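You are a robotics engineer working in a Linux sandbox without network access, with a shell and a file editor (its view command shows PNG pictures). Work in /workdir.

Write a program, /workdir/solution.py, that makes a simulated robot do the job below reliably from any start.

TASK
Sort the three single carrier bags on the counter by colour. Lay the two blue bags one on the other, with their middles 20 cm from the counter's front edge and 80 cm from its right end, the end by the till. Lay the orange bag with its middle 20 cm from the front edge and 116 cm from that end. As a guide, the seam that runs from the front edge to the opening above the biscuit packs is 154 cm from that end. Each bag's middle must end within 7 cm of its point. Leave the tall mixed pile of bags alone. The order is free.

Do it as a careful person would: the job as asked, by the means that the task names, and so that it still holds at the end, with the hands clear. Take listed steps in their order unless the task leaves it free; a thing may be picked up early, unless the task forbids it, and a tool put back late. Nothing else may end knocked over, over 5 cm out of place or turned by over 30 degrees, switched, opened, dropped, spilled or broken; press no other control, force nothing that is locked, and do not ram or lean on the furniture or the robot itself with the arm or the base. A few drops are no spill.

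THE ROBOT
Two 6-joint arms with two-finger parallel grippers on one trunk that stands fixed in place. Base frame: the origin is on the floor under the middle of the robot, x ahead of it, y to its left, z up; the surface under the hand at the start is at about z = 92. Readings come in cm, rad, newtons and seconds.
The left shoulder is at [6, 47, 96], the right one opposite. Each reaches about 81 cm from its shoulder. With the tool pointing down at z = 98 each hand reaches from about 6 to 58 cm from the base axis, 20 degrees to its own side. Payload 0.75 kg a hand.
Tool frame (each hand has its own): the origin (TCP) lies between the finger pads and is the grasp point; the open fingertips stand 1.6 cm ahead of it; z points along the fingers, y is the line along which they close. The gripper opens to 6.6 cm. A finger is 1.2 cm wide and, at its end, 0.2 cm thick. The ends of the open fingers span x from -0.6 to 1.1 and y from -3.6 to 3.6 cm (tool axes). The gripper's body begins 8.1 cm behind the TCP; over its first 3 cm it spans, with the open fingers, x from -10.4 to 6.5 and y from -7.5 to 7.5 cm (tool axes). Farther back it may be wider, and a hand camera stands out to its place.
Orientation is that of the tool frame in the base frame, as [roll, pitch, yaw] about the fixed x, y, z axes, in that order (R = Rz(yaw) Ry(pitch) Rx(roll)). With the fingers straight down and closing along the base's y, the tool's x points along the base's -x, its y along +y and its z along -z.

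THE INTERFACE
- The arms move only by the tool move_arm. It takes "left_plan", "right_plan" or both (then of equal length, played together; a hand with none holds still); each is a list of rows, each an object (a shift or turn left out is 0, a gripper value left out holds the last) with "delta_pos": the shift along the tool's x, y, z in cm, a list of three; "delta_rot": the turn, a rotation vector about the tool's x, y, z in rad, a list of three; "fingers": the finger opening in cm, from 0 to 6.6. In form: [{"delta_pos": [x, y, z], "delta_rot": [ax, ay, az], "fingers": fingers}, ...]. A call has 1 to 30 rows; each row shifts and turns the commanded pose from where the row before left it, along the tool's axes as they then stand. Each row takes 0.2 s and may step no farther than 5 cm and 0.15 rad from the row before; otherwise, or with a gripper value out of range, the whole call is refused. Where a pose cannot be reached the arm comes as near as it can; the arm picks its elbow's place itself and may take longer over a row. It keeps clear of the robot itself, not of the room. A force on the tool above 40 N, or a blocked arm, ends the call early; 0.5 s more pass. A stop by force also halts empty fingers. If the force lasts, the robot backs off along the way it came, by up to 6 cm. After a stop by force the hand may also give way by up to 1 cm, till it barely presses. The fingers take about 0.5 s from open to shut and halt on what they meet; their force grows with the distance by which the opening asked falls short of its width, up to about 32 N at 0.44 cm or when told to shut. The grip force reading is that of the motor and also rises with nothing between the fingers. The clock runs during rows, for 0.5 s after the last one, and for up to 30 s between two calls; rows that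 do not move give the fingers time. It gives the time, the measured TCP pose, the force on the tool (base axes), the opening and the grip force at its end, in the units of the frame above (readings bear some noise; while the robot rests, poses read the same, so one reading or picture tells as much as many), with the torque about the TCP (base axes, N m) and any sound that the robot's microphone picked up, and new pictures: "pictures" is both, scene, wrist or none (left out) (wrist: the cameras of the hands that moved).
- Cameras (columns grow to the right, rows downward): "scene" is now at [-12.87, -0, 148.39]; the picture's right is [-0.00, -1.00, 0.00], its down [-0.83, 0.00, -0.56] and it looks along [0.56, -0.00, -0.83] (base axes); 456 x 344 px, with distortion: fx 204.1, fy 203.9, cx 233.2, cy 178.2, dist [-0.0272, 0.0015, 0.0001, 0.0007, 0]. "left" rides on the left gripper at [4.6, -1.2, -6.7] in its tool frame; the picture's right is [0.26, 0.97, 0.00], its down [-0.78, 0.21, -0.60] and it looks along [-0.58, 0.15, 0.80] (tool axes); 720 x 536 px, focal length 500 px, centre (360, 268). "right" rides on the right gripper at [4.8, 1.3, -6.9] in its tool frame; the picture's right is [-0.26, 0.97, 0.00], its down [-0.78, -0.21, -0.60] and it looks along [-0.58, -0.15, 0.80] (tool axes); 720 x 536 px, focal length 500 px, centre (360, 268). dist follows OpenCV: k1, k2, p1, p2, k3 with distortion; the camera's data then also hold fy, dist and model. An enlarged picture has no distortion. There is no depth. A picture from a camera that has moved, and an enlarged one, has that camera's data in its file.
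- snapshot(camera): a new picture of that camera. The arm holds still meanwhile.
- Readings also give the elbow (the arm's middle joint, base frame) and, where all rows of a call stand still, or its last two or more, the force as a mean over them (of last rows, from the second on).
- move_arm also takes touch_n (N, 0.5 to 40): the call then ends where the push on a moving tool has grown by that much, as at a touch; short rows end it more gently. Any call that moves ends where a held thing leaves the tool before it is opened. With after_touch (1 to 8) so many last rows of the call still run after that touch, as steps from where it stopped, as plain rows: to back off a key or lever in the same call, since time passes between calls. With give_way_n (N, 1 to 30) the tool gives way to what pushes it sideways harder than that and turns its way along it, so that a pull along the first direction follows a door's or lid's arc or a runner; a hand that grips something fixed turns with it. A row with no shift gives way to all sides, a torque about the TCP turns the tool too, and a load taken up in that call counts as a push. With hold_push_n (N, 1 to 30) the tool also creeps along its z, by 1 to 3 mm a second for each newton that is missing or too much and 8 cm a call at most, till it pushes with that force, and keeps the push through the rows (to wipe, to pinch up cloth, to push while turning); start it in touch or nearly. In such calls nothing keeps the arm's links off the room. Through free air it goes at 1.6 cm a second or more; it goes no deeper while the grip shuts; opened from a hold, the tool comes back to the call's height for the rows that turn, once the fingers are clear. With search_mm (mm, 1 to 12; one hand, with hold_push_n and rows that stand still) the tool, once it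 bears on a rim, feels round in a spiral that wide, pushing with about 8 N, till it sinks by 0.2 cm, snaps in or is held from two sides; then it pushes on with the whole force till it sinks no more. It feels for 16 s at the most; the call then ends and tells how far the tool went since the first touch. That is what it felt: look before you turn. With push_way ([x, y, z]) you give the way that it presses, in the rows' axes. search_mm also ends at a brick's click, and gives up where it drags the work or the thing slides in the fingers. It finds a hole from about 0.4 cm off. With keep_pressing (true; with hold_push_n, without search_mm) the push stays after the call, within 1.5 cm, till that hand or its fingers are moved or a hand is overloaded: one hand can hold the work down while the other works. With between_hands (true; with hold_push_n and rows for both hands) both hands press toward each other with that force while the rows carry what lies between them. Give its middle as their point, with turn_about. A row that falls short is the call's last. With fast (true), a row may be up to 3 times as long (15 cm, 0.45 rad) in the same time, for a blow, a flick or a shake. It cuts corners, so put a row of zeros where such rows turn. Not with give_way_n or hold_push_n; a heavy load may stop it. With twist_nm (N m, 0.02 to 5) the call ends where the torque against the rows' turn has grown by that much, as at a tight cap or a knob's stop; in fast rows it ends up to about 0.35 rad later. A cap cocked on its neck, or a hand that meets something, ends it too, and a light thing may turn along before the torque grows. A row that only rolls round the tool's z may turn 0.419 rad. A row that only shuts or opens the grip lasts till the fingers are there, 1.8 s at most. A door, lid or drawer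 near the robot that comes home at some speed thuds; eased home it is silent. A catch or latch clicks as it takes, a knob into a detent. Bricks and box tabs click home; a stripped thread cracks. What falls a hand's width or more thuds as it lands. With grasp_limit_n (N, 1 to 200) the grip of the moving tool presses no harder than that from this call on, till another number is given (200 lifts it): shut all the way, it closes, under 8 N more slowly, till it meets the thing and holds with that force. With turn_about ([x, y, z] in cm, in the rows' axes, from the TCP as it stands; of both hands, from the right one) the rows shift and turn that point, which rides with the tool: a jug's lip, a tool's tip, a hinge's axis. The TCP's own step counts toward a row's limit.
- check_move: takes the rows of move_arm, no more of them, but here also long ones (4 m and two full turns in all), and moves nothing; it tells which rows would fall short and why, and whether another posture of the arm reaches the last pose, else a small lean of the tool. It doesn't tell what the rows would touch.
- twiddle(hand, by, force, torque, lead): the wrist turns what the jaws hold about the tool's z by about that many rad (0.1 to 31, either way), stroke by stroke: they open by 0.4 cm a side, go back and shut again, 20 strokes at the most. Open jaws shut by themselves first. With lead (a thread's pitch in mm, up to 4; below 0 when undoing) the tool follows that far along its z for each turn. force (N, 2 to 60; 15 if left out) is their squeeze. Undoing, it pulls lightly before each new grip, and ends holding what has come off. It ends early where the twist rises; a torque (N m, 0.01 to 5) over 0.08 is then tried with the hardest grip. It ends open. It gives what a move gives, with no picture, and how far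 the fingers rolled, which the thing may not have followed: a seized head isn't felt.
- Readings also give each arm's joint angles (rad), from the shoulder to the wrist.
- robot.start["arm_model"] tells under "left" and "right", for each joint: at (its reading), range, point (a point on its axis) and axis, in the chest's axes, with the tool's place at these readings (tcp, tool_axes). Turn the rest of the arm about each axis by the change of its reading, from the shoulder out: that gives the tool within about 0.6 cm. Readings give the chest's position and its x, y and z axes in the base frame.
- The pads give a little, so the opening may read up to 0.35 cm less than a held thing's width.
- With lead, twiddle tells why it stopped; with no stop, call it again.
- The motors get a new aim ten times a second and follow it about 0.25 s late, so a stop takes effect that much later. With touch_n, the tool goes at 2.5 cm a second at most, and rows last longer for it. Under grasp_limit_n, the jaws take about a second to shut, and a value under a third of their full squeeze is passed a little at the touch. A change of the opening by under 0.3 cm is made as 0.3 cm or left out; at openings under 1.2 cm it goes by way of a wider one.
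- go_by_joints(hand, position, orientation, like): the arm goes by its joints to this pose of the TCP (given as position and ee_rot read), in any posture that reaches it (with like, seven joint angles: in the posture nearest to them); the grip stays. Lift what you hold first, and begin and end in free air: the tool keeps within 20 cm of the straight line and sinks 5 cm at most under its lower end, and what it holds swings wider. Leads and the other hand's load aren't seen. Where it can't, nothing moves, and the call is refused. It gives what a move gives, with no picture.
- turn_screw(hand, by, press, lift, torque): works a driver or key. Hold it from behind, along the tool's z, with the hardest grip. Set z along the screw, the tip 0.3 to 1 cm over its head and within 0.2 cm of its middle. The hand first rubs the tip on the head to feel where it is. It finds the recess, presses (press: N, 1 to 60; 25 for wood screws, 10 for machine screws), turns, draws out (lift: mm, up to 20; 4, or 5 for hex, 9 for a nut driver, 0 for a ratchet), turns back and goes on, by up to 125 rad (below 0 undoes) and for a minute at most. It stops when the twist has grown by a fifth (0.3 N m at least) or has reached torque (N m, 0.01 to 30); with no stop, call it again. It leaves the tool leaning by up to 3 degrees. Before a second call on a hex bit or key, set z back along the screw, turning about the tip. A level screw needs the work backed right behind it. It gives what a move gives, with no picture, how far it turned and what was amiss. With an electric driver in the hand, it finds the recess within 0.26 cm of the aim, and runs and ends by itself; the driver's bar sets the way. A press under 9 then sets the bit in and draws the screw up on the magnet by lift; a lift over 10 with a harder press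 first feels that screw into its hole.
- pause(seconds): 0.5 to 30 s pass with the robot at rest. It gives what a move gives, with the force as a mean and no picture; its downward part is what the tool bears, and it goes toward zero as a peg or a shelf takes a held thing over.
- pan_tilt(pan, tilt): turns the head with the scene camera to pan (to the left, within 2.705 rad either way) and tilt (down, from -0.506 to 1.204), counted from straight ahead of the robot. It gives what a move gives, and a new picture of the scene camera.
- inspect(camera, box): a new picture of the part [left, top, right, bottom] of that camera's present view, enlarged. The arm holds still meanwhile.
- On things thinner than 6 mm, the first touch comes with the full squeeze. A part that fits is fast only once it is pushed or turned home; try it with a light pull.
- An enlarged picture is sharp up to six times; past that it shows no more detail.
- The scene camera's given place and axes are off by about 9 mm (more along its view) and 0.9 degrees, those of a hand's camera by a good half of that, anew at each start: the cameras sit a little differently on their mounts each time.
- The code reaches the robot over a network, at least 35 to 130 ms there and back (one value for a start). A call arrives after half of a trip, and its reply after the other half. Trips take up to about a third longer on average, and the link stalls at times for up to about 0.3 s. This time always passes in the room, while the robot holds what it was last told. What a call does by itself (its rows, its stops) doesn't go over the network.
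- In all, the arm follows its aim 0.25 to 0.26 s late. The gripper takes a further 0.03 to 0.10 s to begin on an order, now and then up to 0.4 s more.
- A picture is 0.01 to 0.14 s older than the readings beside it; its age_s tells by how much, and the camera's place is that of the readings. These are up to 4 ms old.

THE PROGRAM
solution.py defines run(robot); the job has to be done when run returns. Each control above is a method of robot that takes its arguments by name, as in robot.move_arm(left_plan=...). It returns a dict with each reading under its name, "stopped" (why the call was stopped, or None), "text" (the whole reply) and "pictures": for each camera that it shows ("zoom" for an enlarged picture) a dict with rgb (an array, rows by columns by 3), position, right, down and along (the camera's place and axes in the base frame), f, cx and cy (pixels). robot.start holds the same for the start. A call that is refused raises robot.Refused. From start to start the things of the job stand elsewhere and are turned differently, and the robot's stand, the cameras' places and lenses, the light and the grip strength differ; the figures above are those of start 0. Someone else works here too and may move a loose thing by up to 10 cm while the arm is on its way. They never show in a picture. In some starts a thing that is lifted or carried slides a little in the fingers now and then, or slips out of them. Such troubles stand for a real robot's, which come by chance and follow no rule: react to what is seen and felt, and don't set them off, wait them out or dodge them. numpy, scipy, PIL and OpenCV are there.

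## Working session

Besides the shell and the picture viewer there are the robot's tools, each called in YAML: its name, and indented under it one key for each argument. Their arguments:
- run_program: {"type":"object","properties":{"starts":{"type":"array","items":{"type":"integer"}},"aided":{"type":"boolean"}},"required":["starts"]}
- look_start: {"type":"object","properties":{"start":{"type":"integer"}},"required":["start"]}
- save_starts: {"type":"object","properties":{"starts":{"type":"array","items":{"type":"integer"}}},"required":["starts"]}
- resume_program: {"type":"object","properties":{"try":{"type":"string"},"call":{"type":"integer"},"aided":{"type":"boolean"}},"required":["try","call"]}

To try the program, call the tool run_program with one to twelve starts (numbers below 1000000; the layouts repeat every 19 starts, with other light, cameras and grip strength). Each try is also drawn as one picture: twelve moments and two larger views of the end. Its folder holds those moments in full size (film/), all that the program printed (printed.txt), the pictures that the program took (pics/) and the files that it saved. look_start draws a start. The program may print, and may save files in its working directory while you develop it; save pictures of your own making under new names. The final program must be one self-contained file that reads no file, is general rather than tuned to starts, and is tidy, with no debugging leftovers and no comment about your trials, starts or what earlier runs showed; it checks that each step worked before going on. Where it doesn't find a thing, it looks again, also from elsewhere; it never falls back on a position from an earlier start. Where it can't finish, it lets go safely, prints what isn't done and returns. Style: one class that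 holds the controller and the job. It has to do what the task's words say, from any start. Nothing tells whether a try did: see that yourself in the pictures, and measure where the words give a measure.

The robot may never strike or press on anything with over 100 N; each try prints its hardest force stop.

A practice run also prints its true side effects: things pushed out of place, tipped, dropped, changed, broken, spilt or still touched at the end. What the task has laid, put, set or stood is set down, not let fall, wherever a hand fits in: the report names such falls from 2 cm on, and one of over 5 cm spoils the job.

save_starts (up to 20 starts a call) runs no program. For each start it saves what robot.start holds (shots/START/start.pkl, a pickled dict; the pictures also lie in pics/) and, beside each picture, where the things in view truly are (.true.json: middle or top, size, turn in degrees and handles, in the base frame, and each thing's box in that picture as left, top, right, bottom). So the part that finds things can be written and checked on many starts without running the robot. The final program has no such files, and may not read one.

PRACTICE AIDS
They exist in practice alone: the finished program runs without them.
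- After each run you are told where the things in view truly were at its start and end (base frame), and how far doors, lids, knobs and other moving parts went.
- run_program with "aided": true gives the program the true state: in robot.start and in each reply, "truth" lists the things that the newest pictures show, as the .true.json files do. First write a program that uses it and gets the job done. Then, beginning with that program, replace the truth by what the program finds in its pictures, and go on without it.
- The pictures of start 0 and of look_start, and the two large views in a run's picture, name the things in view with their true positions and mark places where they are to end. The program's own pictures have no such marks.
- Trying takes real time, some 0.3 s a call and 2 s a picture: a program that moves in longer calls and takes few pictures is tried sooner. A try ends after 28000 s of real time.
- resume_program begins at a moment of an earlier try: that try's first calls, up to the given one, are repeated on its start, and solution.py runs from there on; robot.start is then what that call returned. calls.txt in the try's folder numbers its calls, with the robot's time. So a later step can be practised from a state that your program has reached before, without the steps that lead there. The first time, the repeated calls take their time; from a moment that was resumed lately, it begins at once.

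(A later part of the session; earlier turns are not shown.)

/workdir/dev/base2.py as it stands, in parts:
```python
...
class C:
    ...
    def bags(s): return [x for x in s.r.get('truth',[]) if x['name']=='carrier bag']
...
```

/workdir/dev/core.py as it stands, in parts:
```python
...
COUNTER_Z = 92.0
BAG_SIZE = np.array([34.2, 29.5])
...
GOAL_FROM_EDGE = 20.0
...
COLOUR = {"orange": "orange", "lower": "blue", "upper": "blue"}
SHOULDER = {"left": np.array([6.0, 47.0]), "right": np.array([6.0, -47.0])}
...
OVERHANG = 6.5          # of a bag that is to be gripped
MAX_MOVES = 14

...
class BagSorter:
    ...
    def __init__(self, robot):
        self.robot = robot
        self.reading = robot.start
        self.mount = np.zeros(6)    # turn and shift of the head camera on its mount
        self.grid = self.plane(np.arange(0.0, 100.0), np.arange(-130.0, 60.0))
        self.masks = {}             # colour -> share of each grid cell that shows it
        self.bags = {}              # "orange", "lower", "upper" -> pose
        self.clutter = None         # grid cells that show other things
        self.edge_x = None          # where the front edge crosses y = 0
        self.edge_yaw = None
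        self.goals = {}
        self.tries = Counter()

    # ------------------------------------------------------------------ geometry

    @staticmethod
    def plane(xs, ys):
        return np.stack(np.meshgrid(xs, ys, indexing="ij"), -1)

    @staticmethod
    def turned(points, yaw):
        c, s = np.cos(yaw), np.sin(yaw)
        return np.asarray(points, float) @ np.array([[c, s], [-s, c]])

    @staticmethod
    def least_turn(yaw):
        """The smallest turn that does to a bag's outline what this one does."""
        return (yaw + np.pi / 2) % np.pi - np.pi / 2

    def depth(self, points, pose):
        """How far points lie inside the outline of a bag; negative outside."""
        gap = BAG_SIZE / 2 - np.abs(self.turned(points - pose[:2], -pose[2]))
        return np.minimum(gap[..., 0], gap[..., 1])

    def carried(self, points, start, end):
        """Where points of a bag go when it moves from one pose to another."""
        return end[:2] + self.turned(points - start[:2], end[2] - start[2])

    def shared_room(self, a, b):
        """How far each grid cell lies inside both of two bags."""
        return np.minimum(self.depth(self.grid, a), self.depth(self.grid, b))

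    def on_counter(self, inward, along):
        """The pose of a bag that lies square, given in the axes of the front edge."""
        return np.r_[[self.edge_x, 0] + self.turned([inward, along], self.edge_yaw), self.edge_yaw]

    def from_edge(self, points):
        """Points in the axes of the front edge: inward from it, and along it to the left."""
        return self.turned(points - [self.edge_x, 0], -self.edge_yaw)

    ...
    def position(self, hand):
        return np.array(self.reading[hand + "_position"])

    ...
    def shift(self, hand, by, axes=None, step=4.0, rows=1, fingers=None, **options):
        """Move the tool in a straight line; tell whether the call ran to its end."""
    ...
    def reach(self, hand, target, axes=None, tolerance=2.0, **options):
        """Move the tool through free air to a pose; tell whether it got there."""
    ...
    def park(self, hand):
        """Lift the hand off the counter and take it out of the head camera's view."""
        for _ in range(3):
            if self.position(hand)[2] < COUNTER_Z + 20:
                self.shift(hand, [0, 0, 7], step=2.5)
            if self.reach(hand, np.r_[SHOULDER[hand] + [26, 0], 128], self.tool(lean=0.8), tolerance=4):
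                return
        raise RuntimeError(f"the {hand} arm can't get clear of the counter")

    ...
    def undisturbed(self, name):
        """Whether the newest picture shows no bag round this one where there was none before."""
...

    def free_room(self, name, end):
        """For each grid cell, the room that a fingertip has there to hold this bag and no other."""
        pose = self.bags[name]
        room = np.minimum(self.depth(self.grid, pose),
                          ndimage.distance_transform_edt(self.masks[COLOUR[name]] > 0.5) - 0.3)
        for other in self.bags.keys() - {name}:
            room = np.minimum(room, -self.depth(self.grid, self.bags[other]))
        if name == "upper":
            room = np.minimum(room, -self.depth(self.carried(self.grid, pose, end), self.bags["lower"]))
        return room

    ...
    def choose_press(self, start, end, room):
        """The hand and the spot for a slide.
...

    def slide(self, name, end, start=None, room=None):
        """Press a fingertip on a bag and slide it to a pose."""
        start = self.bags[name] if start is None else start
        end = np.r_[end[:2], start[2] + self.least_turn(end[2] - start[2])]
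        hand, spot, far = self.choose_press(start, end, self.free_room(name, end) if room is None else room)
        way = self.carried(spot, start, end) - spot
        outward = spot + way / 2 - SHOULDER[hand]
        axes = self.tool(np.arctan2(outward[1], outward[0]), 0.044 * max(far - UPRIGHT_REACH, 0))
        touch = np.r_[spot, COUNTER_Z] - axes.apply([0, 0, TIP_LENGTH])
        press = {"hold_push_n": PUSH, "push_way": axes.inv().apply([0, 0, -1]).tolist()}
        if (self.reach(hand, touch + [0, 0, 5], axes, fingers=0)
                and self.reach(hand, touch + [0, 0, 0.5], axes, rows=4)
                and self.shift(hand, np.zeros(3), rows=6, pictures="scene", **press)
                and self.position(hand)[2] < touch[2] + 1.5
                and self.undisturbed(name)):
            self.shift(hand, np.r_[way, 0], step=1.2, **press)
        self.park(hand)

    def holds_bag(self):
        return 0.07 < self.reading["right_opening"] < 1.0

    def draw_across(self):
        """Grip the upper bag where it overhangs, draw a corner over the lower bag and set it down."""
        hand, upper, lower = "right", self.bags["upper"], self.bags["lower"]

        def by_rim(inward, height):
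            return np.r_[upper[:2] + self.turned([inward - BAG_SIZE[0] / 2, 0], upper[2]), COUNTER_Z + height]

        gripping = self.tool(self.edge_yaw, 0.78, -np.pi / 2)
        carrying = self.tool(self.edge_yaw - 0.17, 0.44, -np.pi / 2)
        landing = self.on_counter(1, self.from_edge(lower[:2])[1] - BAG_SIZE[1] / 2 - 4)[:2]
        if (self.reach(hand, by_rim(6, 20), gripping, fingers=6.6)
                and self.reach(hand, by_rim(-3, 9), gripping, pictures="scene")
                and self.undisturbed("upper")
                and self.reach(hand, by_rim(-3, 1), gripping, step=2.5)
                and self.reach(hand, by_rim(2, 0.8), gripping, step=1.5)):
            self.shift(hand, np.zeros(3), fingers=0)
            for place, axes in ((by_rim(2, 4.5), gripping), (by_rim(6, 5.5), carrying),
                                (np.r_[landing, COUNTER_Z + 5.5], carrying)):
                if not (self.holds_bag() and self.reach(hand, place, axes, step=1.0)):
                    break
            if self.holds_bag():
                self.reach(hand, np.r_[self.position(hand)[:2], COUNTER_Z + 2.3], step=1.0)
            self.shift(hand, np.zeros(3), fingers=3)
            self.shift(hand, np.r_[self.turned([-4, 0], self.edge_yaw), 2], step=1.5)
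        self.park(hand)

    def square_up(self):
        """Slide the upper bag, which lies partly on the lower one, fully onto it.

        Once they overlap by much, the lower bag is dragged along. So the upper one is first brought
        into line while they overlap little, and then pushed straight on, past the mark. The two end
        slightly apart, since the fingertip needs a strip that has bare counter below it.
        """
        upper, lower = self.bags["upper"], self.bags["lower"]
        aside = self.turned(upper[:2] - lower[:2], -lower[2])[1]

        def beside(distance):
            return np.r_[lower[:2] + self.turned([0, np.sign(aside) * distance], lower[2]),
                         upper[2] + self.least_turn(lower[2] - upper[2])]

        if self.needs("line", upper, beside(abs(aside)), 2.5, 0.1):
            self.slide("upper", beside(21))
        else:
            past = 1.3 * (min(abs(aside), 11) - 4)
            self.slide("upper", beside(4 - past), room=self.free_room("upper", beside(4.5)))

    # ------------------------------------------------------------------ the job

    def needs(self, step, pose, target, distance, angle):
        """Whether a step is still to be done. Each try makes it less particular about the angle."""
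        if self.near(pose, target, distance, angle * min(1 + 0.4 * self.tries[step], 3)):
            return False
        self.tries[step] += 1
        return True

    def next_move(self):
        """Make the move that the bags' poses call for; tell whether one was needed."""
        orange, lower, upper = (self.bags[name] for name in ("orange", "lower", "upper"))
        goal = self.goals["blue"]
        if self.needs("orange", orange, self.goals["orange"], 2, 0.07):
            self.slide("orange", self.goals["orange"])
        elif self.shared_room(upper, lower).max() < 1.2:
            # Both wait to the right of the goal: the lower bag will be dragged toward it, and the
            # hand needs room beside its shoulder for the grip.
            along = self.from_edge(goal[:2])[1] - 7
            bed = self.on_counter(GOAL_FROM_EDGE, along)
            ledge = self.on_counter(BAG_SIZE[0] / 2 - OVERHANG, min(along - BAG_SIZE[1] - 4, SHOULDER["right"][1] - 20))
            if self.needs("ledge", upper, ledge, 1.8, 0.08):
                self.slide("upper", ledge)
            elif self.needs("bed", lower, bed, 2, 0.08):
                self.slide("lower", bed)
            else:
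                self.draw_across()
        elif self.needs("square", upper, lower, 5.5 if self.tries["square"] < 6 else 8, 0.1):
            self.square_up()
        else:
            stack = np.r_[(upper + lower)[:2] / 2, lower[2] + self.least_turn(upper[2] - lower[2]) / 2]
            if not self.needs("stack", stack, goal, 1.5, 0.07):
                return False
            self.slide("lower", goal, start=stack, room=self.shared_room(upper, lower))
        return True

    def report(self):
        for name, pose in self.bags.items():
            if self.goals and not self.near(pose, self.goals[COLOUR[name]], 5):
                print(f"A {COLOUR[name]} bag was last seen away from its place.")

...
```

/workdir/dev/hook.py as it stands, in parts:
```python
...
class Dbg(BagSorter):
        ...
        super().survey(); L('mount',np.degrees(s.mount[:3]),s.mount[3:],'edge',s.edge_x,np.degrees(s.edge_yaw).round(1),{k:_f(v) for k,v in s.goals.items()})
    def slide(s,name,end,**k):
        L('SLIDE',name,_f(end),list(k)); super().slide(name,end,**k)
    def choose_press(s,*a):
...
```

```bash
cd /workdir; sed -n '/DRAW/,$p' runs/020_start0/log.txt | cut -c1-260
```

```text
DRAW
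      r [ 22.4 -70.5 112. ] -> [ 22.4 -70.2 112.9] F [-0.1, 0.1, 5.6] op 6.56  
            (42.9 5.2 -3) z92.1/92.1 o1.00 (43.0 -36.8 1) z92.1/92.1 o1.00 (33.6 -70.5 1) z91.1/92.2 o1.00
      r [ 13.4 -70.6 101. ] -> [ 13.4 -70.7 101.1] F [-0.9, -1.6, 7.2] op 6.56  
            (42.9 5.2 -3) z92.1/92.1 o1.00 (43.0 -36.8 1) z92.1/92.1 o1.00 (33.6 -70.5 1) z91.1/92.2 o1.00
   undisturbed True 0.0
      r [ 13.4 -70.6  93. ] -> [ 13.3 -70.5  93. ] F [-3.0, -2.1, 8.1] op 6.56  
            (42.9 5.2 -3) z92.1/92.1 o1.00 (43.0 -36.8 1) z92.1/92.1 o1.00 (33.6 -70.5 1) z91.1/92.2 o1.00
      r [ 18.4 -70.5  92.8] -> [ 18.5 -70.5  92.3] F [-3.1, -11.0, -0.6] op 6.56  
            (42.9 5.2 -3) z92.1/92.1 o1.00 (43.0 -36.8 1) z92.1/92.1 o1.00 (33.6 -70.5 1) z91.1/92.2 o1.00
      r [ 18.5 -70.5  92.3] -> [ 18.6 -70.5  92.2] F [0.2, -5.6, 0.1] op 0.16  
            (42.9 5.2 -3) z92.1/92.1 o1.00 (43.0 -36.8 1) z92.1/92.1 o1.00 (33.6 -70.5 1) z92.1/93.6 o1.00
      r [ 18.4 -70.5  96.5] -> [ 18.5 -70.1  96. ] F [1.6, -0.8, -11.2] op 0.16  
            (42.9 5.2 -3) z92.1/92.1 o1.00 (43.0 -36.8 1) z92.1/92.1 o1.00 (33.4 -70.3 0) z92.1/97.5 o1.00
      r [ 22.4 -70.5  97.5] -> [ 22.1 -70.4  97.3] F [-3.8, 2.2, -6.9] op 0.16  
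            (42.9 5.2 -3) z92.1/92.1 o1.00 (43.0 -36.8 1) z92.1/92.1 o1.00 (36.0 -70.8 -1) z92.1/99.0 o1.00
      r [ 24.  -55.5  97.5] -> [ 24.3 -56.   97.8] F [6.5, -8.2, 7.5] op 0.16  
            (42.9 5.2 -3) z92.1/92.1 o1.00 (43.0 -36.8 1) z92.1/92.1 o1.00 (36.1 -62.9 -32) z92.1/100.0 o1.00
      r [ 24.3 -56.   94.3] -> [ 24.3 -56.   94.9] F [-3.1, 0.6, 8.7] op 0.16  
            (42.9 5.2 -3) z92.1/92.1 o1.00 (43.0 -36.9 1) z92.1/92.1 o1.00 (36.6 -62.8 -31) z92.1/96.8 o1.00
      r [ 24.3 -56.   94.9] -> [ 24.3 -56.   94.9] F [-0.3, 0.7, -1.8] op 2.96  
            (42.9 5.2 -3) z92.1/92.1 o1.00 (43.0 -36.8 1) z92.1/92.1 o1.00 (36.6 -63.0 -29) z92.1/95.8 o1.00
      r [ 20.3 -56.   96.9] -> [ 20.4 -56.   96.3] F [9.8, -5.3, 2.4] op 2.96  
            (42.9 5.2 -3) z92.1/92.1 o1.00 (43.0 -36.8 1) z92.1/92.1 o1.00 (36.5 -62.9 -29) z91.2/92.4 o1.00
      r [ 20.4 -56.  103.3] -> [ 20.1 -55.8 102.9] F [0.3, 1.5, -10.0] op 2.96  
            (42.9 5.2 -3) z92.1/92.1 o1.00 (43.0 -36.8 1) z92.1/92.1 o1.00 (36.5 -62.9 -29) z91.2/92.4 o1.00
      r [ 32. -47. 128.] -> [ 31.8 -47.2 128.2] F [-5.4, -2.6, -15.5] op 2.96  
            (42.9 5.2 -3) z92.1/92.1 o1.00 (43.0 -36.8 1) z92.1/92.1 o1.00 (36.5 -62.9 -29) z91.2/92.4 o1.00
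LOOK t=91 orange(43.0 5.2 -3) lower(43.0 -36.8 1) upper(36.6 -62.7 -30) 
   TRUE (42.9 5.2 -3) z92.1/92.1 o1.00 (43.0 -36.8 1) z92.1/92.1 o1.00 (36.5 -62.9 -29) z91.2/92.4 o1.00
SLIDE upper (43.4 -57.8 1) []
   press right [ 43. -78.] far 55 lever [  6.4 -15.3] way [13.8 10.4] swing [30.5]
      r [ 43.  -78.2  94.5] -> [ 43.2 -78.4  94. ] F [7.1, -5.7, 14.0] op 0.0  
   undisturbed True 0.0
      r [ 56.9 -68.   94. ] -> [ 56.6 -68.8  94. ] F [-18.7, 5.1, 11.3] op 0.0  
      r [ 56.6 -68.8 101. ] -> [ 56.7 -68.2  98.7] F [-23.7, 9.1, -7.3] op 0.0  
LOOK t=107 orange(43.0 5.2 -3) lower(43.0 -36.7 1) upper(43.0 -59.2 3) 
   TRUE (42.9 5.2 -3) z92.1/92.1 o1.00 (43.0 -36.8 1) z92.1/92.1 o1.00 (42.9 -59.2 3) z92.1/92.3 o1.00
SLIDE upper (42.9 -31.6 1) ['room']
   press right [ 43. -72.] far 45 lever [ -0.  -12.8] way [-0.5 27.6] swing [-1.7]
      r [ 43.2 -72.2  94.5] -> [ 43.3 -72.3  93.8] F [7.5, -4.8, 14.2] op 0.0  
   undisturbed True 0.0
      r [ 42.8 -44.7  93.8] -> [ 42.8 -45.1  93.7] F [10.0, -1.8, 12.1] op 0.0  
LOOK t=123 orange(43.0 5.3 -2) lower(42.7 -25.3 -1) upper(42.7 -32.3 1) 
   TRUE (42.9 5.2 -3) z92.1/92.1 o1.00 (42.8 -25.1 -0) z92.1/92.1 o1.00 (42.5 -32.4 1) z92.1/92.3 o1.00
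SLIDE upper (42.7 -25.4 -1) ['room']
   press right [ 42. -45.] far 37 lever [ -0.7 -12.7] way [-0.4  6.9] swing [-1.4]
      r [ 42.5 -44.9  94.6] -> [ 42.7 -44.9  93.7] F [4.5, -0.7, 17.0] op 0.0  
   undisturbed True 0.0
      r [ 42.4 -37.9  93.7] -> [ 42.1 -38.4  93.7] F [-11.6, -7.0, 11.5] op 0.0  
      r [ 42.1 -38.4 100.7] -> [ 42.1 -38.   98.3] F [-0.2, -0.1, -9.5] op 0.0  
LOOK t=135 orange(43.0 8.8 -2) lower(42.7 -21.6 -2) upper(42.4 -26.0 0) 
   TRUE (43.0 8.6 -2) z92.1/92.1 o1.00 (42.8 -21.1 -2) z92.1/92.1 o1.00 (42.2 -26.2 0) z92.1/92.3 o1.00
SLIDE orange (43.0 5.8 0) []
   press left [40. 14.] far 50 lever [-3.   5.2] way [-0.2 -3.1] swing [2.1]
      l [40.1 13.9 94.8] -> [40.2 13.8 93.9] F [6.7, -5.2, 14.9] op 0.0  
   undisturbed True 0.0
      l [40.1 10.6 93.9] -> [40.  11.  93.9] F [-10.9, 13.8, 4.2] op 0.0  
LOOK t=148 orange(43.1 8.8 -2) lower(42.7 -21.6 -2) upper(42.4 -26.0 0) 
   TRUE (43.0 8.7 -2) z92.1/92.1 o1.00 (42.8 -21.1 -2) z92.1/92.1 o1.00 (42.2 -26.2 0) z92.1/92.3 o1.00
SLIDE orange (43.0 5.8 0) []
   press left [40. 14.] far 50 lever [-3.1  5.2] way [-0.2 -3.2] swing [2.2]
      l [40.2 13.7 94.5] -> [40.3 13.6 93.9] F [2.1, -1.4, 11.2] op 0.0  
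   undisturbed True 0.0
      l [40.  10.4 93.9] -> [40.1 10.9 93.9] F [-10.6, 13.5, 5.2] op 0.0  
LOOK t=161 orange(43.1 8.8 -2) lower(42.7 -21.6 -2) upper(42.5 -26.0 0) 
   TRUE (43.0 8.7 -2) z92.1/92.1 o1.00 (42.8 -21.1 -2) z92.1/92.1 o1.00 (42.2 -26.2 0) z92.1/92.3 o1.00
SLIDE orange (43.0 5.8 0) []
   press left [41. 14.] far 50 lever [-2.1  5.2] way [-0.3 -3.1] swing [1.7]
      l [41.2 13.7 94.5] -> [41.4 13.6 93.9] F [0.2, 1.3, 8.9] op 0.0  
   undisturbed True 0.0
      l [41.  10.4 93.9] -> [41.1 10.8 93.9] F [-10.8, 13.5, 6.7] op 0.0  
LOOK t=174 orange(43.2 8.8 -2) lower(42.7 -21.6 -2) upper(42.4 -26.0 0) 
   TRUE (43.1 8.7 -2) z92.1/92.1 o1.00 (42.8 -21.1 -2) z92.1/92.1 o1.00 (42.2 -26.2 0) z92.1/92.3 o1.00
SLIDE orange (43.0 5.8 0) []
   press left [41. 14.] far 50 lever [-2.2  5.2] way [-0.4 -3.1] swing [1.8]
      l [41.  13.8 94.6] -> [41.2 13.7 93.9] F [6.2, -5.5, 13.3] op 0.0  
   undisturbed True 0.0
      l [40.8 10.5 93.9] -> [41.  11.  93.9] F [-10.5, 14.9, 4.4] op 0.0  
LOOK t=187 orange(43.3 8.8 -2) lower(42.7 -21.6 -2) upper(42.5 -26.0 0) 
   TRUE (43.2 8.7 -2) z92.1/92.1 o1.00 (42.8 -21.1 -2) z92.1/92.1 o1.00 (42.2 -26.2 0) z92.1/92.3 o1.00
SLIDE orange (43.0 5.8 0) []
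   press left [41. 14.] far 50 lever [-2.3  5.2] way [-0.5 -3.1] swing [2.]
      l [41.4 13.6 94.4] -> [41.4 13.5 93.9] F [-0.5, 0.8, 7.8] op 0.0  
   undisturbed True 0.0
      l [41.  10.4 93.9] -> [41.  10.7 93.9] F [-10.1, 12.8, 7.1] op 0.0  
LOOK t=200 orange(43.4 8.8 -2) lower(42.7 -21.6 -2) upper(42.4 -26.0 0) 
   TRUE (43.3 8.7 -2) z92.1/92.1 o1.00 (42.8 -21.1 -2) z92.1/92.1 o1.00 (42.2 -26.2 0) z92.1/92.3 o1.00
SLIDE orange (43.0 5.8 0) []
   press left [42. 15.] far 50 lever [-1.4  6.2] way [-0.5 -3.1] swing [1.5]
      l [42.2 14.8 94.6] -> [42.2 14.6 93.9] F [3.8, -3.7, 13.3] op 0.0  
   undisturbed True 0.0
      l [41.7 11.5 93.9] -> [41.7 11.9 93.9] F [-10.7, 13.5, 5.4] op 0.0  
LOOK t=213 orange(43.4 8.8 -2) lower(42.8 -21.6 -2) upper(42.5 -26.0 0) 
   TRUE (43.4 8.7 -2) z92.1/92.1 o1.00 (42.8 -21.1 -2) z92.1/92.1 o1.00 (42.2 -26.2 0) z92.1/92.3 o1.00
SLIDE orange (43.0 5.8 0) []
   press left [42. 15.] far 50 lever [-1.4  6.2] way [-0.6 -3.1] swing [1.7]
      l [42.2 14.6 94.8] -> [42.3 14.4 93.9] F [4.5, -4.0, 14.2] op 0.0  
   undisturbed True 0.0
      l [41.6 11.3 93.9] -> [41.7 11.8 93.9] F [-11.4, 13.0, 5.3] op 0.0  
LOOK t=226 orange(43.5 8.8 -2) lower(42.8 -21.6 -2) upper(42.5 -26.0 0) 
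   TRUE (43.4 8.7 -2) z92.1/92.1 o1.00 (42.8 -21.1 -2) z92.1/92.1 o1.00 (42.2 -26.2 0) z92.1/92.3 o1.00
```

```bash
cd /workdir; python3 - <<'E'
s=open('dev/core.py').read()
def rep(a,b,new):
    global s
    i=s.index(a); j=s.index(b,i); s=s[:i]+new+s[j:]
rep("            past = 1.3","    # ------------------------------------------------------------------ the job",'''            dragged = 1.8 * (min(abs(aside), 14) - 4)
            self.slide("upper", beside(4 - dragged), room=self.free_room("upper", beside(4.5)))

''')
rep("    def next_move(","    def report(",'''    def next_move(self):
        """Make the move that the bags' poses call for; tell whether one was needed."""
        orange, lower, upper = (self.bags[name] for name in ("orange", "lower", "upper"))
        stack = np.r_[(upper + lower)[:2] / 2, lower[2] + self.least_turn(upper[2] - lower[2]) / 2]
        self.laid = self.laid and self.shared_room(upper, lower).max() > 1.2
        if not self.laid:
            self.start_stack()
        elif self.needs("square", upper, lower, 5.5 if self.tries["square"] < 6 else 8, 0.1):
            self.square_up()
        elif self.needs("stack", stack, self.goals["blue"], 1.5, 0.07):
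            self.slide("lower", self.goals["blue"], start=stack, room=self.shared_room(upper, lower))
        elif self.needs("orange", orange, self.goals["orange"], 1.5, 0.07):
            self.slide("orange", self.goals["orange"])
        else:
            return False
        return True

''')
s=s.replace('''    def next_move(''','''    def start_stack(self):
        """Make the next move toward getting one blue bag to overlap the other.

        The lower bag will be dragged to the left, so it waits to the right of its goal and the
        orange bag to the left of its own. The upper one waits at the edge, where the right hand has
        room for it beside its shoulder.
        """
        along = self.from_edge(self.goals["blue"][:2])[1] - 7
        aside = self.on_counter(GOAL_FROM_EDGE, self.from_edge(self.goals["orange"][:2])[1] + 9)
        bed = self.on_counter(GOAL_FROM_EDGE, along)
        ledge = self.on_counter(BAG_SIZE[0] / 2 - OVERHANG,
                                min(along - BAG_SIZE[1] - 4, SHOULDER["right"][1] - 20))
        if self.needs("aside", self.bags["orange"], aside, 3, 0.15):
            self.slide("orange", aside)
        elif self.needs("ledge", self.bags["upper"], ledge, 1.8, 0.08):
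            self.slide("upper", ledge)
        elif self.needs("bed", self.bags["lower"], bed, 2, 0.08):
            self.slide("lower", bed)
        else:
            self.draw_across()

    def next_move(''')
s=s.replace('''            self.shift(hand, np.zeros(3), fingers=0)
''','''            self.shift(hand, np.zeros(3), fingers=0)
            self.laid = self.holds_bag()
''')
s=s.replace('''        self.tries = Counter()
''','''        self.laid = False           # whether the upper bag has been put over the lower one
        self.tries = Counter()
''')
s=s.replace("MAX_MOVES = 14","MAX_MOVES = 18")
open('dev/core.py','w').write(s)
E
cat dev/core.py dev/hook.py > solution.py
```

```text
(no output)
```

run_program:
  starts: [4,11,2]
  aided: true

```text
start 4: the program ran to its end; ended at 197 s after 98 calls; force stops 0; side effects: none; picture: runs/021_start4/film.png
truly, at the start (base frame, cm): carrier bag middle [58.0, -4.0, 92.1], its own corners [[39.4, 10.7, 92.1], [39.4, -18.8, 92.1], [73.4, -18.8, 92.1], [73.4, 10.7, 92.1]], 100% lying open; packing counter top [64.0, -42.5, 92.0], turned -90.0 degrees; carrier bag middle [60.0, -39.0, 92.1], its own corners [[41.1, -24.6, 92.1], [41.6, -54.1, 92.1], [75.6, -53.5, 92.1], [75.1, -24.0, 92.1]], 100% lying open; carrier bag middle [43.0, -74.0, 92.1], its own corners [[24.0, -59.8, 92.1], [24.8, -89.3, 92.1], [58.8, -88.3, 92.1], [58.0, -58.8, 92.1]], 100% lying open; stationery drawer middle [34.2, -41.5, 82.8], slid to 0.0 (shut 0.0, open 25.0)
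truly, at the end (base frame, cm): carrier bag middle [44.4, -4.4, 92.1], its own corners [[25.5, 10.1, 92.1], [26.0, -19.4, 92.1], [60.0, -18.8, 92.1], [59.5, 10.7, 92.1]], 100% lying open; packing counter top [64.0, -42.5, 92.0], turned -90.0 degrees; carrier bag middle [44.7, -37.1, 92.1], its own corners [[26.7, -21.6, 92.1], [25.5, -51.1, 92.1], [59.5, -52.5, 92.1], [60.7, -23.0, 92.1]], 100% lying open; carrier bag middle [44.9, -42.2, 92.3], its own corners [[28.1, -25.5, 92.3], [24.8, -54.4, 92.2], [58.4, -58.7, 92.1], [61.9, -29.4, 92.3]], 100% lying open
truly, parts that move: stationery drawer slides from 0 (shut) to 250 (open) mm: 0 at the start, 0 to 0 on the way, 0 at the end; spares drawer slides from 0 (shut) to 250 (open) mm: 0 at the start, 0 to 0 on the way, 0 at the end; cleaning drawer slides from 0 (shut) to 250 (open) mm: 0 at the start, 0 to 0 on the way, 0 at the end
Done: the blue bags lie stacked in their place and the orange bag in its own.

start 11: the program ran to its end; ended at 175 s after 91 calls; force stops 0; side effects: none; picture: runs/021_start11/film.png
truly, at the start (base frame, cm): carrier bag middle [63.0, 1.0, 92.1], its own corners [[44.4, 15.7, 92.1], [44.4, -13.7, 92.1], [78.4, -13.8, 92.1], [78.4, 15.7, 92.1]], 100% lying open; packing counter top [69.0, -37.5, 92.0], turned -90.0 degrees; carrier bag middle [65.0, -34.0, 92.1], its own corners [[46.1, -19.6, 92.1], [46.7, -49.1, 92.1], [80.6, -48.5, 92.1], [80.1, -19.0, 92.1]], 100% lying open; carrier bag middle [48.0, -69.0, 92.1], its own corners [[29.0, -54.8, 92.1], [29.8, -84.3, 92.1], [63.8, -83.3, 92.1], [63.0, -53.8, 92.1]], 100% lying open; stationery drawer middle [39.2, -36.5, 82.8], slid to 0.0 (shut 0.0, open 25.0)
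truly, at the end (base frame, cm): carrier bag middle [48.9, 1.4, 92.1], its own corners [[29.1, 14.5, 92.1], [31.6, -14.9, 92.1], [65.4, -12.0, 92.1], [63.0, 17.4, 92.1]], 100% lying open; packing counter top [69.0, -37.5, 92.0], turned -90.0 degrees; carrier bag middle [49.1, -33.3, 92.1], its own corners [[30.9, -18.1, 92.1], [30.2, -47.6, 92.1], [64.1, -48.4, 92.1], [64.9, -18.9, 92.1]], 100% lying open; carrier bag middle [49.3, -36.4, 92.3], its own corners [[31.4, -20.9, 92.3], [30.0, -50.1, 92.3], [63.6, -51.9, 92.2], [65.4, -22.5, 92.3]], 100% lying open
truly, parts that move: stationery drawer slides from 0 (shut) to 250 (open) mm: 0 at the start, 0 to 0 on the way, 0 at the end; spares drawer slides from 0 (shut) to 250 (open) mm: 0 at the start, 0 to 0 on the way, 0 at the end; cleaning drawer slides from 0 (shut) to 250 (open) mm: 0 at the start, 0 to 0 on the way, 0 at the end
Done: the blue bags lie stacked in their place and the orange bag in its own.

start 2: the program ran to its end; ended at 184 s after 93 calls; force stops 0; side effects: none; picture: runs/021_start2/film.png
truly, at the start (base frame, cm): carrier bag middle [58.0, 1.0, 92.1], its own corners [[39.4, 15.7, 92.1], [39.4, -13.7, 92.1], [73.4, -13.8, 92.1], [73.4, 15.7, 92.1]], 100% lying open; packing counter top [64.0, -37.5, 92.0], turned -90.0 degrees; carrier bag middle [60.0, -34.0, 92.1], its own corners [[41.1, -19.6, 92.1], [41.7, -49.1, 92.1], [75.6, -48.5, 92.1], [75.1, -19.0, 92.1]], 100% lying open; carrier bag middle [43.0, -69.0, 92.1], its own corners [[24.0, -54.8, 92.1], [24.8, -84.3, 92.1], [58.8, -83.3, 92.1], [58.0, -53.8, 92.1]], 100% lying open; spares drawer middle [34.2, 9.0, 82.8], slid to 0.0 (shut 0.0, open 25.0); stationery drawer middle [34.2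, -36.5, 82.8], slid to 0.0 (shut 0.0, open 25.0)
truly, at the end (base frame, cm): carrier bag middle [45.4, 1.1, 92.1], its own corners [[25.5, 14.1, 92.1], [28.2, -15.3, 92.1], [62.1, -12.1, 92.1], [59.4, 17.2, 92.1]], 100% lying open; packing counter top [64.0, -37.5, 92.0], turned -90.0 degrees; carrier bag middle [44.6, -33.5, 92.1], its own corners [[27.5, -17.0, 92.1], [24.7, -46.4, 92.1], [58.5, -49.7, 92.1], [61.4, -20.3, 92.1]], 100% lying open; carrier bag middle [43.1, -38.0, 92.3], its own corners [[24.4, -23.6, 92.3], [24.6, -52.7, 92.1], [58.6, -52.6, 92.2], [58.4, -23.1, 92.3]], 100% lying open
truly, parts that move: spares drawer slides from 0 (shut) to 250 (open) mm: 0 at the start, 0 to 0 on the way, 0 at the end; stationery drawer slides from 0 (shut) to 250 (open) mm: 0 at the start, 0 to 0 on the way, 0 at the end; cleaning drawer slides from 0 (shut) to 250 (open) mm: 0 at the start, 0 to 0 on the way, 0 at the end
Done: the blue bags lie stacked in their place and the orange bag in its own.
```

```bash
cd /workdir; for f in runs/021*/log.txt; do echo == $f; grep -v -e '^      ' -e TRUE -e 'undisturbed True 0.0' $f | cut -c1-200; grep -e "\['" $f | grep '^      ' | cut -c1-300; done
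```

```text
== runs/021_start11/log.txt
LOOK t=6 orange(62.0 1.7 -0) lower(63.4 -33.6 0) upper(45.7 -68.4 1) 
LOOK t=16 orange(61.5 0.8 -0) lower(63.4 -34.1 1) upper(46.3 -69.1 1) 
mount [ 0.2  0.1 -0.5] [0.3 0.  0.9] edge 28.0 -0.2 {'blue': '(47.9 -35.5 -0)', 'orange': '(48.0 0.5 -0)'}
SLIDE orange (48.0 9.5 -0) []
   press left [48. 10.] far 56 lever [-13.5   9.2] way [-13.4   8.8] swing [0.4]
LOOK t=35 orange(47.9 9.2 -2) lower(63.3 -34.1 1) upper(46.3 -69.1 1) 
SLIDE upper (38.3 -75.9 -0) []
   press right [ 44. -72.] far 45 lever [-2.3 -2.9] way [-8.1 -6.7] swing [-1.5]
LOOK t=48 orange(47.9 9.2 -2) lower(63.4 -34.1 1) upper(38.0 -75.6 1) 
SLIDE lower (47.8 -42.5 -0) []
   press right [ 55. -39.] far 50 lever [-8.4 -4.9] way [-15.6  -8.2] swing [-1.]
LOOK t=62 orange(47.9 9.2 -2) lower(47.8 -42.0 -0) upper(38.0 -75.6 1) 
DRAW
LOOK t=88 orange(47.9 9.2 -2) lower(47.8 -42.1 -0) upper(42.8 -67.2 -26) 
SLIDE upper (47.7 -63.1 -0) []
   press right [ 50. -83.] far 61 lever [  7.2 -15.8] way [10.9  8.8] swing [24.8]
LOOK t=104 orange(47.9 9.2 -2) lower(47.8 -42.0 -0) upper(47.7 -63.3 -2) 
SLIDE upper (47.8 -28.0 -0) ['room']
   press right [ 48. -76.] far 51 lever [  0.3 -12.7] way [ 0.5 35.2] swing [4.]
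LOOK t=121 orange(47.9 9.2 -2) lower(48.5 -22.1 -1) upper(48.7 -28.5 -4) 
SLIDE upper (48.5 -21.8 -1) ['room']
   press right [ 50. -41.] far 46 lever [  1.3 -12.5] way [0.4 6.8] swing [2.1]
LOOK t=133 orange(47.9 9.4 -2) lower(48.5 -21.1 -1) upper(48.8 -23.4 -3) 
SLIDE lower (47.9 -35.5 -0) ['start', 'room']
   press right [ 48. -22.] far 49 lever [-0.7  0.2] way [ -0.8 -13.2] swing [2.]
LOOK t=148 orange(47.9 9.2 -2) lower(47.5 -33.4 -1) upper(47.8 -36.3 -3) 
SLIDE orange (48.0 0.5 -0) []
   press left [47. 20.] far 54 lever [-0.9 10.8] way [-0.3 -8.7] swing [1.9]
LOOK t=161 orange(49.4 1.0 7) lower(47.5 -33.4 -1) upper(47.8 -36.3 -3) 
SLIDE orange (48.0 0.5 -0) []
   press right [ 40. -11.] far 50 lever [ -9.4 -12. ] way [-2.7  0.8] swing [-4.6]
LOOK t=174 orange(47.3 1.2 5) lower(47.5 -33.4 -1) upper(47.8 -36.3 -3) 
== runs/021_start2/log.txt
LOOK t=9 orange(57.6 1.0 -1) lower(59.0 -33.9 0) upper(41.5 -68.4 1) 
LOOK t=19 orange(56.2 1.1 -0) lower(58.3 -33.9 1) upper(41.4 -68.9 1) 
mount [-0.1  0.1 -0.7] [ 0.2  0.3 -0.6] edge 22.75 -0.1 {'blue': '(42.7 -35.3 -0)', 'orange': '(42.8 0.7 -0)'}
SLIDE orange (42.8 9.7 -0) []
   press left [43. 10.] far 52 lever [-13.2   8.9] way [-13.5   8.6] swing [0.6]
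LOOK t=38 orange(42.4 9.1 -2) lower(58.3 -33.9 1) upper(41.3 -68.9 2) 
SLIDE upper (33.2 -75.8 -0) []
   press right [ 40. -71.] far 42 lever [-1.3 -2.1] way [-8.2 -6.9] swing [-1.7]
LOOK t=52 orange(42.4 9.1 -2) lower(58.3 -33.9 1) upper(32.5 -75.4 -0) 
SLIDE lower (42.7 -42.3 -0) []
   press right [ 55. -36.] far 50 lever [-3.3 -2.1] way [-15.6  -8.3] swing [-1.1]
LOOK t=67 orange(42.4 9.1 -2) lower(42.4 -42.5 2) upper(32.5 -75.4 -0) 
DRAW
LOOK t=93 orange(42.4 9.1 -2) lower(42.4 -42.6 2) upper(35.0 -71.4 -33) 
SLIDE upper (43.3 -63.6 2) []
   press right [ 39. -85.] far 55 lever [  4.  -13.6] way [15.4 12.6] swing [34.6]
LOOK t=109 orange(42.4 9.1 -2) lower(42.4 -42.6 2) upper(42.8 -64.9 10) 
SLIDE upper (41.9 -28.6 2) ['room']
   press right [ 43. -78.] far 48 lever [  0.2 -13.1] way [-2.7 36.4] swing [-7.2]
LOOK t=128 orange(42.4 9.1 -2) lower(41.7 -23.4 0) upper(41.2 -29.4 9) 
SLIDE upper (41.9 -44.4 0) []
   press right [ 45. -41.] far 39 lever [  3.8 -11.6] way [ -1.  -15.4] swing [-8.1]
LOOK t=142 orange(42.4 9.1 -2) lower(41.7 -34.1 -2) upper(40.4 -44.2 5) 
SLIDE upper (42.0 -27.0 -2) ['room']
   press right [ 38. -57.] far 34 lever [ -2.4 -12.8] way [-0.1 17.6] swing [-7.7]
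LOOK t=156 orange(42.4 9.1 -2) lower(42.3 -27.9 -3) upper(43.5 -23.5 -8) 
SLIDE lower (42.7 -35.3 -0) ['start', 'room']
   press right [ 41. -20.] far 44 lever [-1.9  5.7] way [-0.7 -9.8] swing [4.9]
LOOK t=170 orange(42.4 9.1 -2) lower(41.7 -37.8 0) upper(42.8 -33.3 -6) 
SLIDE orange (42.8 0.7 -0) []
   press left [41. 20.] far 50 lever [-1.4 10.9] way [ 0.1 -8.4] swing [1.8]
LOOK t=184 orange(43.7 1.0 5) lower(41.7 -37.8 0) upper(42.8 -33.3 -6) 
      l [ 29.    2.1 114.3] -> [ 28.9   2.4 110. ] F [-5.3, 10.6, -3.4] op 6.6  ['left hand out of reach, approached as far as the arm can: row 1 (row 1: joint 5 at its end (1 is at the shoulder); short by 0.4 cm and 0.0 rad)']
== runs/021_start4/log.txt
LOOK t=6 orange(57.2 -5.2 0) lower(59.0 -39.9 1) upper(41.9 -74.5 1) 
LOOK t=16 orange(56.4 -4.1 -0) lower(58.3 -39.1 1) upper(41.3 -74.0 2) 
mount [-0.   0.2 -0.2] [-0.6  0.8 -1.4] edge 22.875 -0.3 {'blue': '(42.6 -40.2 -0)', 'orange': '(42.8 -4.2 -0)'}
SLIDE orange (42.9 4.8 -0) []
   press left [43.  5.] far 56 lever [-13.4   9.1] way [-13.4   9. ] swing [0.2]
LOOK t=36 orange(42.5 4.3 -3) lower(58.4 -39.0 1) upper(41.3 -74.0 1) 
SLIDE upper (33.0 -80.7 -0) []
   press right [ 40. -76.] far 45 lever [-1.3 -2. ] way [-8.3 -6.6] swing [-1.7]
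LOOK t=51 orange(42.5 4.3 -3) lower(58.3 -39.0 1) upper(32.5 -80.4 2) 
SLIDE lower (42.6 -47.2 -0) []
   press right [ 55. -41.] far 49 lever [-3.3 -2. ] way [-15.8  -8.1] swing [-0.7]
LOOK t=66 orange(42.5 4.3 -3) lower(42.4 -47.2 1) upper(32.5 -80.5 2) 
DRAW
LOOK t=93 orange(42.5 4.3 -3) lower(42.4 -47.3 1) upper(36.0 -74.3 -31) 
SLIDE upper (42.7 -68.3 1) []
   press right [ 41. -90.] far 59 lever [  5.  -15.7] way [14.2 11. ] swing [31.7]
LOOK t=110 orange(42.5 4.3 -3) lower(42.4 -47.3 1) upper(42.1 -69.2 5) 
SLIDE upper (42.2 -33.3 1) ['room']
   press right [ 42. -82.] far 50 lever [ -0.1 -12.8] way [-1. 36.] swing [-4.1]
LOOK t=129 orange(42.5 4.3 -3) lower(46.5 -28.4 -11) upper(46.1 -34.7 -16) 
SLIDE upper (46.5 -28.4 -11) ['room']
   press right [ 47. -48.] far 43 lever [  0.9 -13.3] way [1.5 6.5] swing [3.8]
LOOK t=142 orange(42.3 6.0 -6) lower(46.4 -24.9 -6) upper(46.5 -29.3 -11) 
SLIDE lower (42.6 -40.2 -0) ['start', 'room']
   press right [ 44. -26.] far 43 lever [-2.5  1.1] way [ -4.  -13.5] swing [8.3]
LOOK t=156 orange(42.2 5.9 -7) lower(42.4 -38.0 -6) upper(42.4 -42.9 -10) 
SLIDE lower (42.6 -40.2 -0) ['start', 'room']
   press right [ 54. -50.] far 49 lever [11.6 -9.5] way [1.4 1.9] swing [4.2]
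LOOK t=168 orange(42.2 5.9 -7) lower(43.0 -37.1 -3) upper(43.4 -41.9 -7) 
SLIDE orange (42.8 -4.2 -0) []
   press left [39. 17.] far 52 lever [-3.2 11.1] way [ -0.6 -10.5] swing [6.9]
   undisturbed True 0.2
LOOK t=183 orange(44.3 -3.3 8) lower(43.0 -37.1 -3) upper(43.3 -41.9 -7) 
SLIDE orange (42.8 -4.2 -0) []
   press right [ 44. -14.] far 50 lever [ -0.3 -10.7] way [-2.9 -0.8] swing [-4.8]
LOOK t=197 orange(42.7 -4.4 1) lower(43.0 -37.1 -3) upper(43.3 -41.9 -7) 
```

```bash
cd /workdir; python3 - <<'E'
s=open('dev/core.py').read()
def rep(a,b,new):
    global s
    i=s.index(a); j=s.index(b,i); s=s[:i]+new+s[j:]
rep("    def slide(","        way = self.carried",'''    def slide(self, names, end, room=None):
        """Press a fingertip on a bag, or on both bags of a stack, and slide to a pose.

        Tells whether the slide was made.
        """
        start = self.middle(names)
        end = np.r_[end[:2], start[2] + self.least_turn(end[2] - start[2])]
        hand, spot, far = self.choose_press(start, end, self.room(names, end) if room is None else room)
''')
rep("        if (self.reach(hand, touch + [0, 0, 5]","    def holds_bag(",'''        made = (self.reach(hand, touch + [0, 0, 5], axes, fingers=0)
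                and self.reach(hand, touch + [0, 0, 0.5], axes, rows=4)
                and self.shift(hand, np.zeros(3), rows=6, pictures="scene", **press)
                and self.position(hand)[2] < touch[2] + 1.5
                and self.undisturbed(names[0])
                and self.shift(hand, np.r_[way, 0], step=1.2, **press))
        self.park(hand)
        if made:
            for name in names:
                pose = self.bags[name]
                self.bags[name] = np.r_[self.carried(pose[:2], start, end), pose[2] + end[2] - start[2]]
        return made

''')
rep("    def free_room(","    @staticmethod\n    def swing",'''    def room(self, names, end):
        """For each grid cell, the room that a fingertip has there to slide these bags and no other."""
        room = ndimage.distance_transform_edt(self.masks[COLOUR[names[0]]] > 0.5) - 0.3
        for name, pose in self.bags.items():
            room = np.minimum(room, self.depth(self.grid, pose) * (1 if name in names else -1))
        if names == ["upper"]:
            ends = self.carried(self.grid, self.bags["upper"], end)
            room = np.minimum(room, -self.depth(ends, self.bags["lower"]))
        return room

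''')
rep("    def shared_room(","    def on_counter(",'''    def middle(self, names):
        """The mean pose of some bags."""
        poses = np.array([self.bags[name] for name in names])
        poses[:, 2] = poses[0, 2] + self.least_turn(poses[:, 2] - poses[0, 2])
        return poses.mean(0)

    def overlapping(self, a, b):
        return np.minimum(self.depth(self.grid, a), self.depth(self.grid, b)).max() > 1.2

''')
rep('''        if self.needs("line"''',"    # ------------------------------------------------------------------ the job",'''        if self.needs("line", upper, beside(abs(aside)), 2.5, 0.1):
            self.slide(["upper"], beside(21))
        else:
            way = min(abs(aside) - 4 + 1.8 * (min(abs(aside), 14) - 4), 18)
            if self.slide(["upper"], beside(abs(aside) - way), self.room(["upper"], beside(4.5))):
                self.bags["lower"] = beside(min(abs(aside) - way - 4, 0))

''')
s=s.replace('self.slide("orange",','self.slide(["orange"],').replace('self.slide("upper", ledge)','self.slide(["upper"], ledge)').replace('self.slide("lower", bed)','self.slide(["lower"], bed)')
s=s.replace('''        stack = np.r_[(upper + lower)[:2] / 2, lower[2] + self.least_turn(upper[2] - lower[2]) / 2]
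        self.laid = self.laid and self.shared_room(upper, lower).max() > 1.2
''','''        stack = ["lower", "upper"]
        self.laid = self.laid and self.overlapping(upper, lower)
''').replace('self.needs("stack", stack,','self.needs("stack", self.middle(stack),').replace('self.slide("lower", self.goals["blue"], start=stack, room=self.shared_room(upper, lower))','self.slide(stack, self.goals["blue"])')
s=s.replace('self.tries["square"] < 6','self.tries["square"] < 8').replace("< COUNTER_Z + 20:","< COUNTER_Z + 12:").replace("MAX_MOVES = 18","MAX_MOVES = 30")
open('dev/core.py','w').write(s)
h=open('dev/hook.py').read()
h=h.replace("def slide(s,name,end,**k):","def slide(s,name,end,*a):").replace("list(k)); super().slide(name,end,**k)","len(a)); return super().slide(name,end,*a)")
open('dev/hook.py','w').write(h)
E
cat dev/core.py dev/hook.py > solution.py
cat > dev/sum.sh <<'E'
for f in runs/$1*/log.txt; do echo == $f $(grep -c -e SLIDE $f) slides $(grep -c DRAW $f) draws; grep -e 'undisturbed False' $f; grep -e "\['" $f | grep '^      ' | cut -c1-300; grep mount $f; tail -1 $f; done
E
```

```text
(no output)
```

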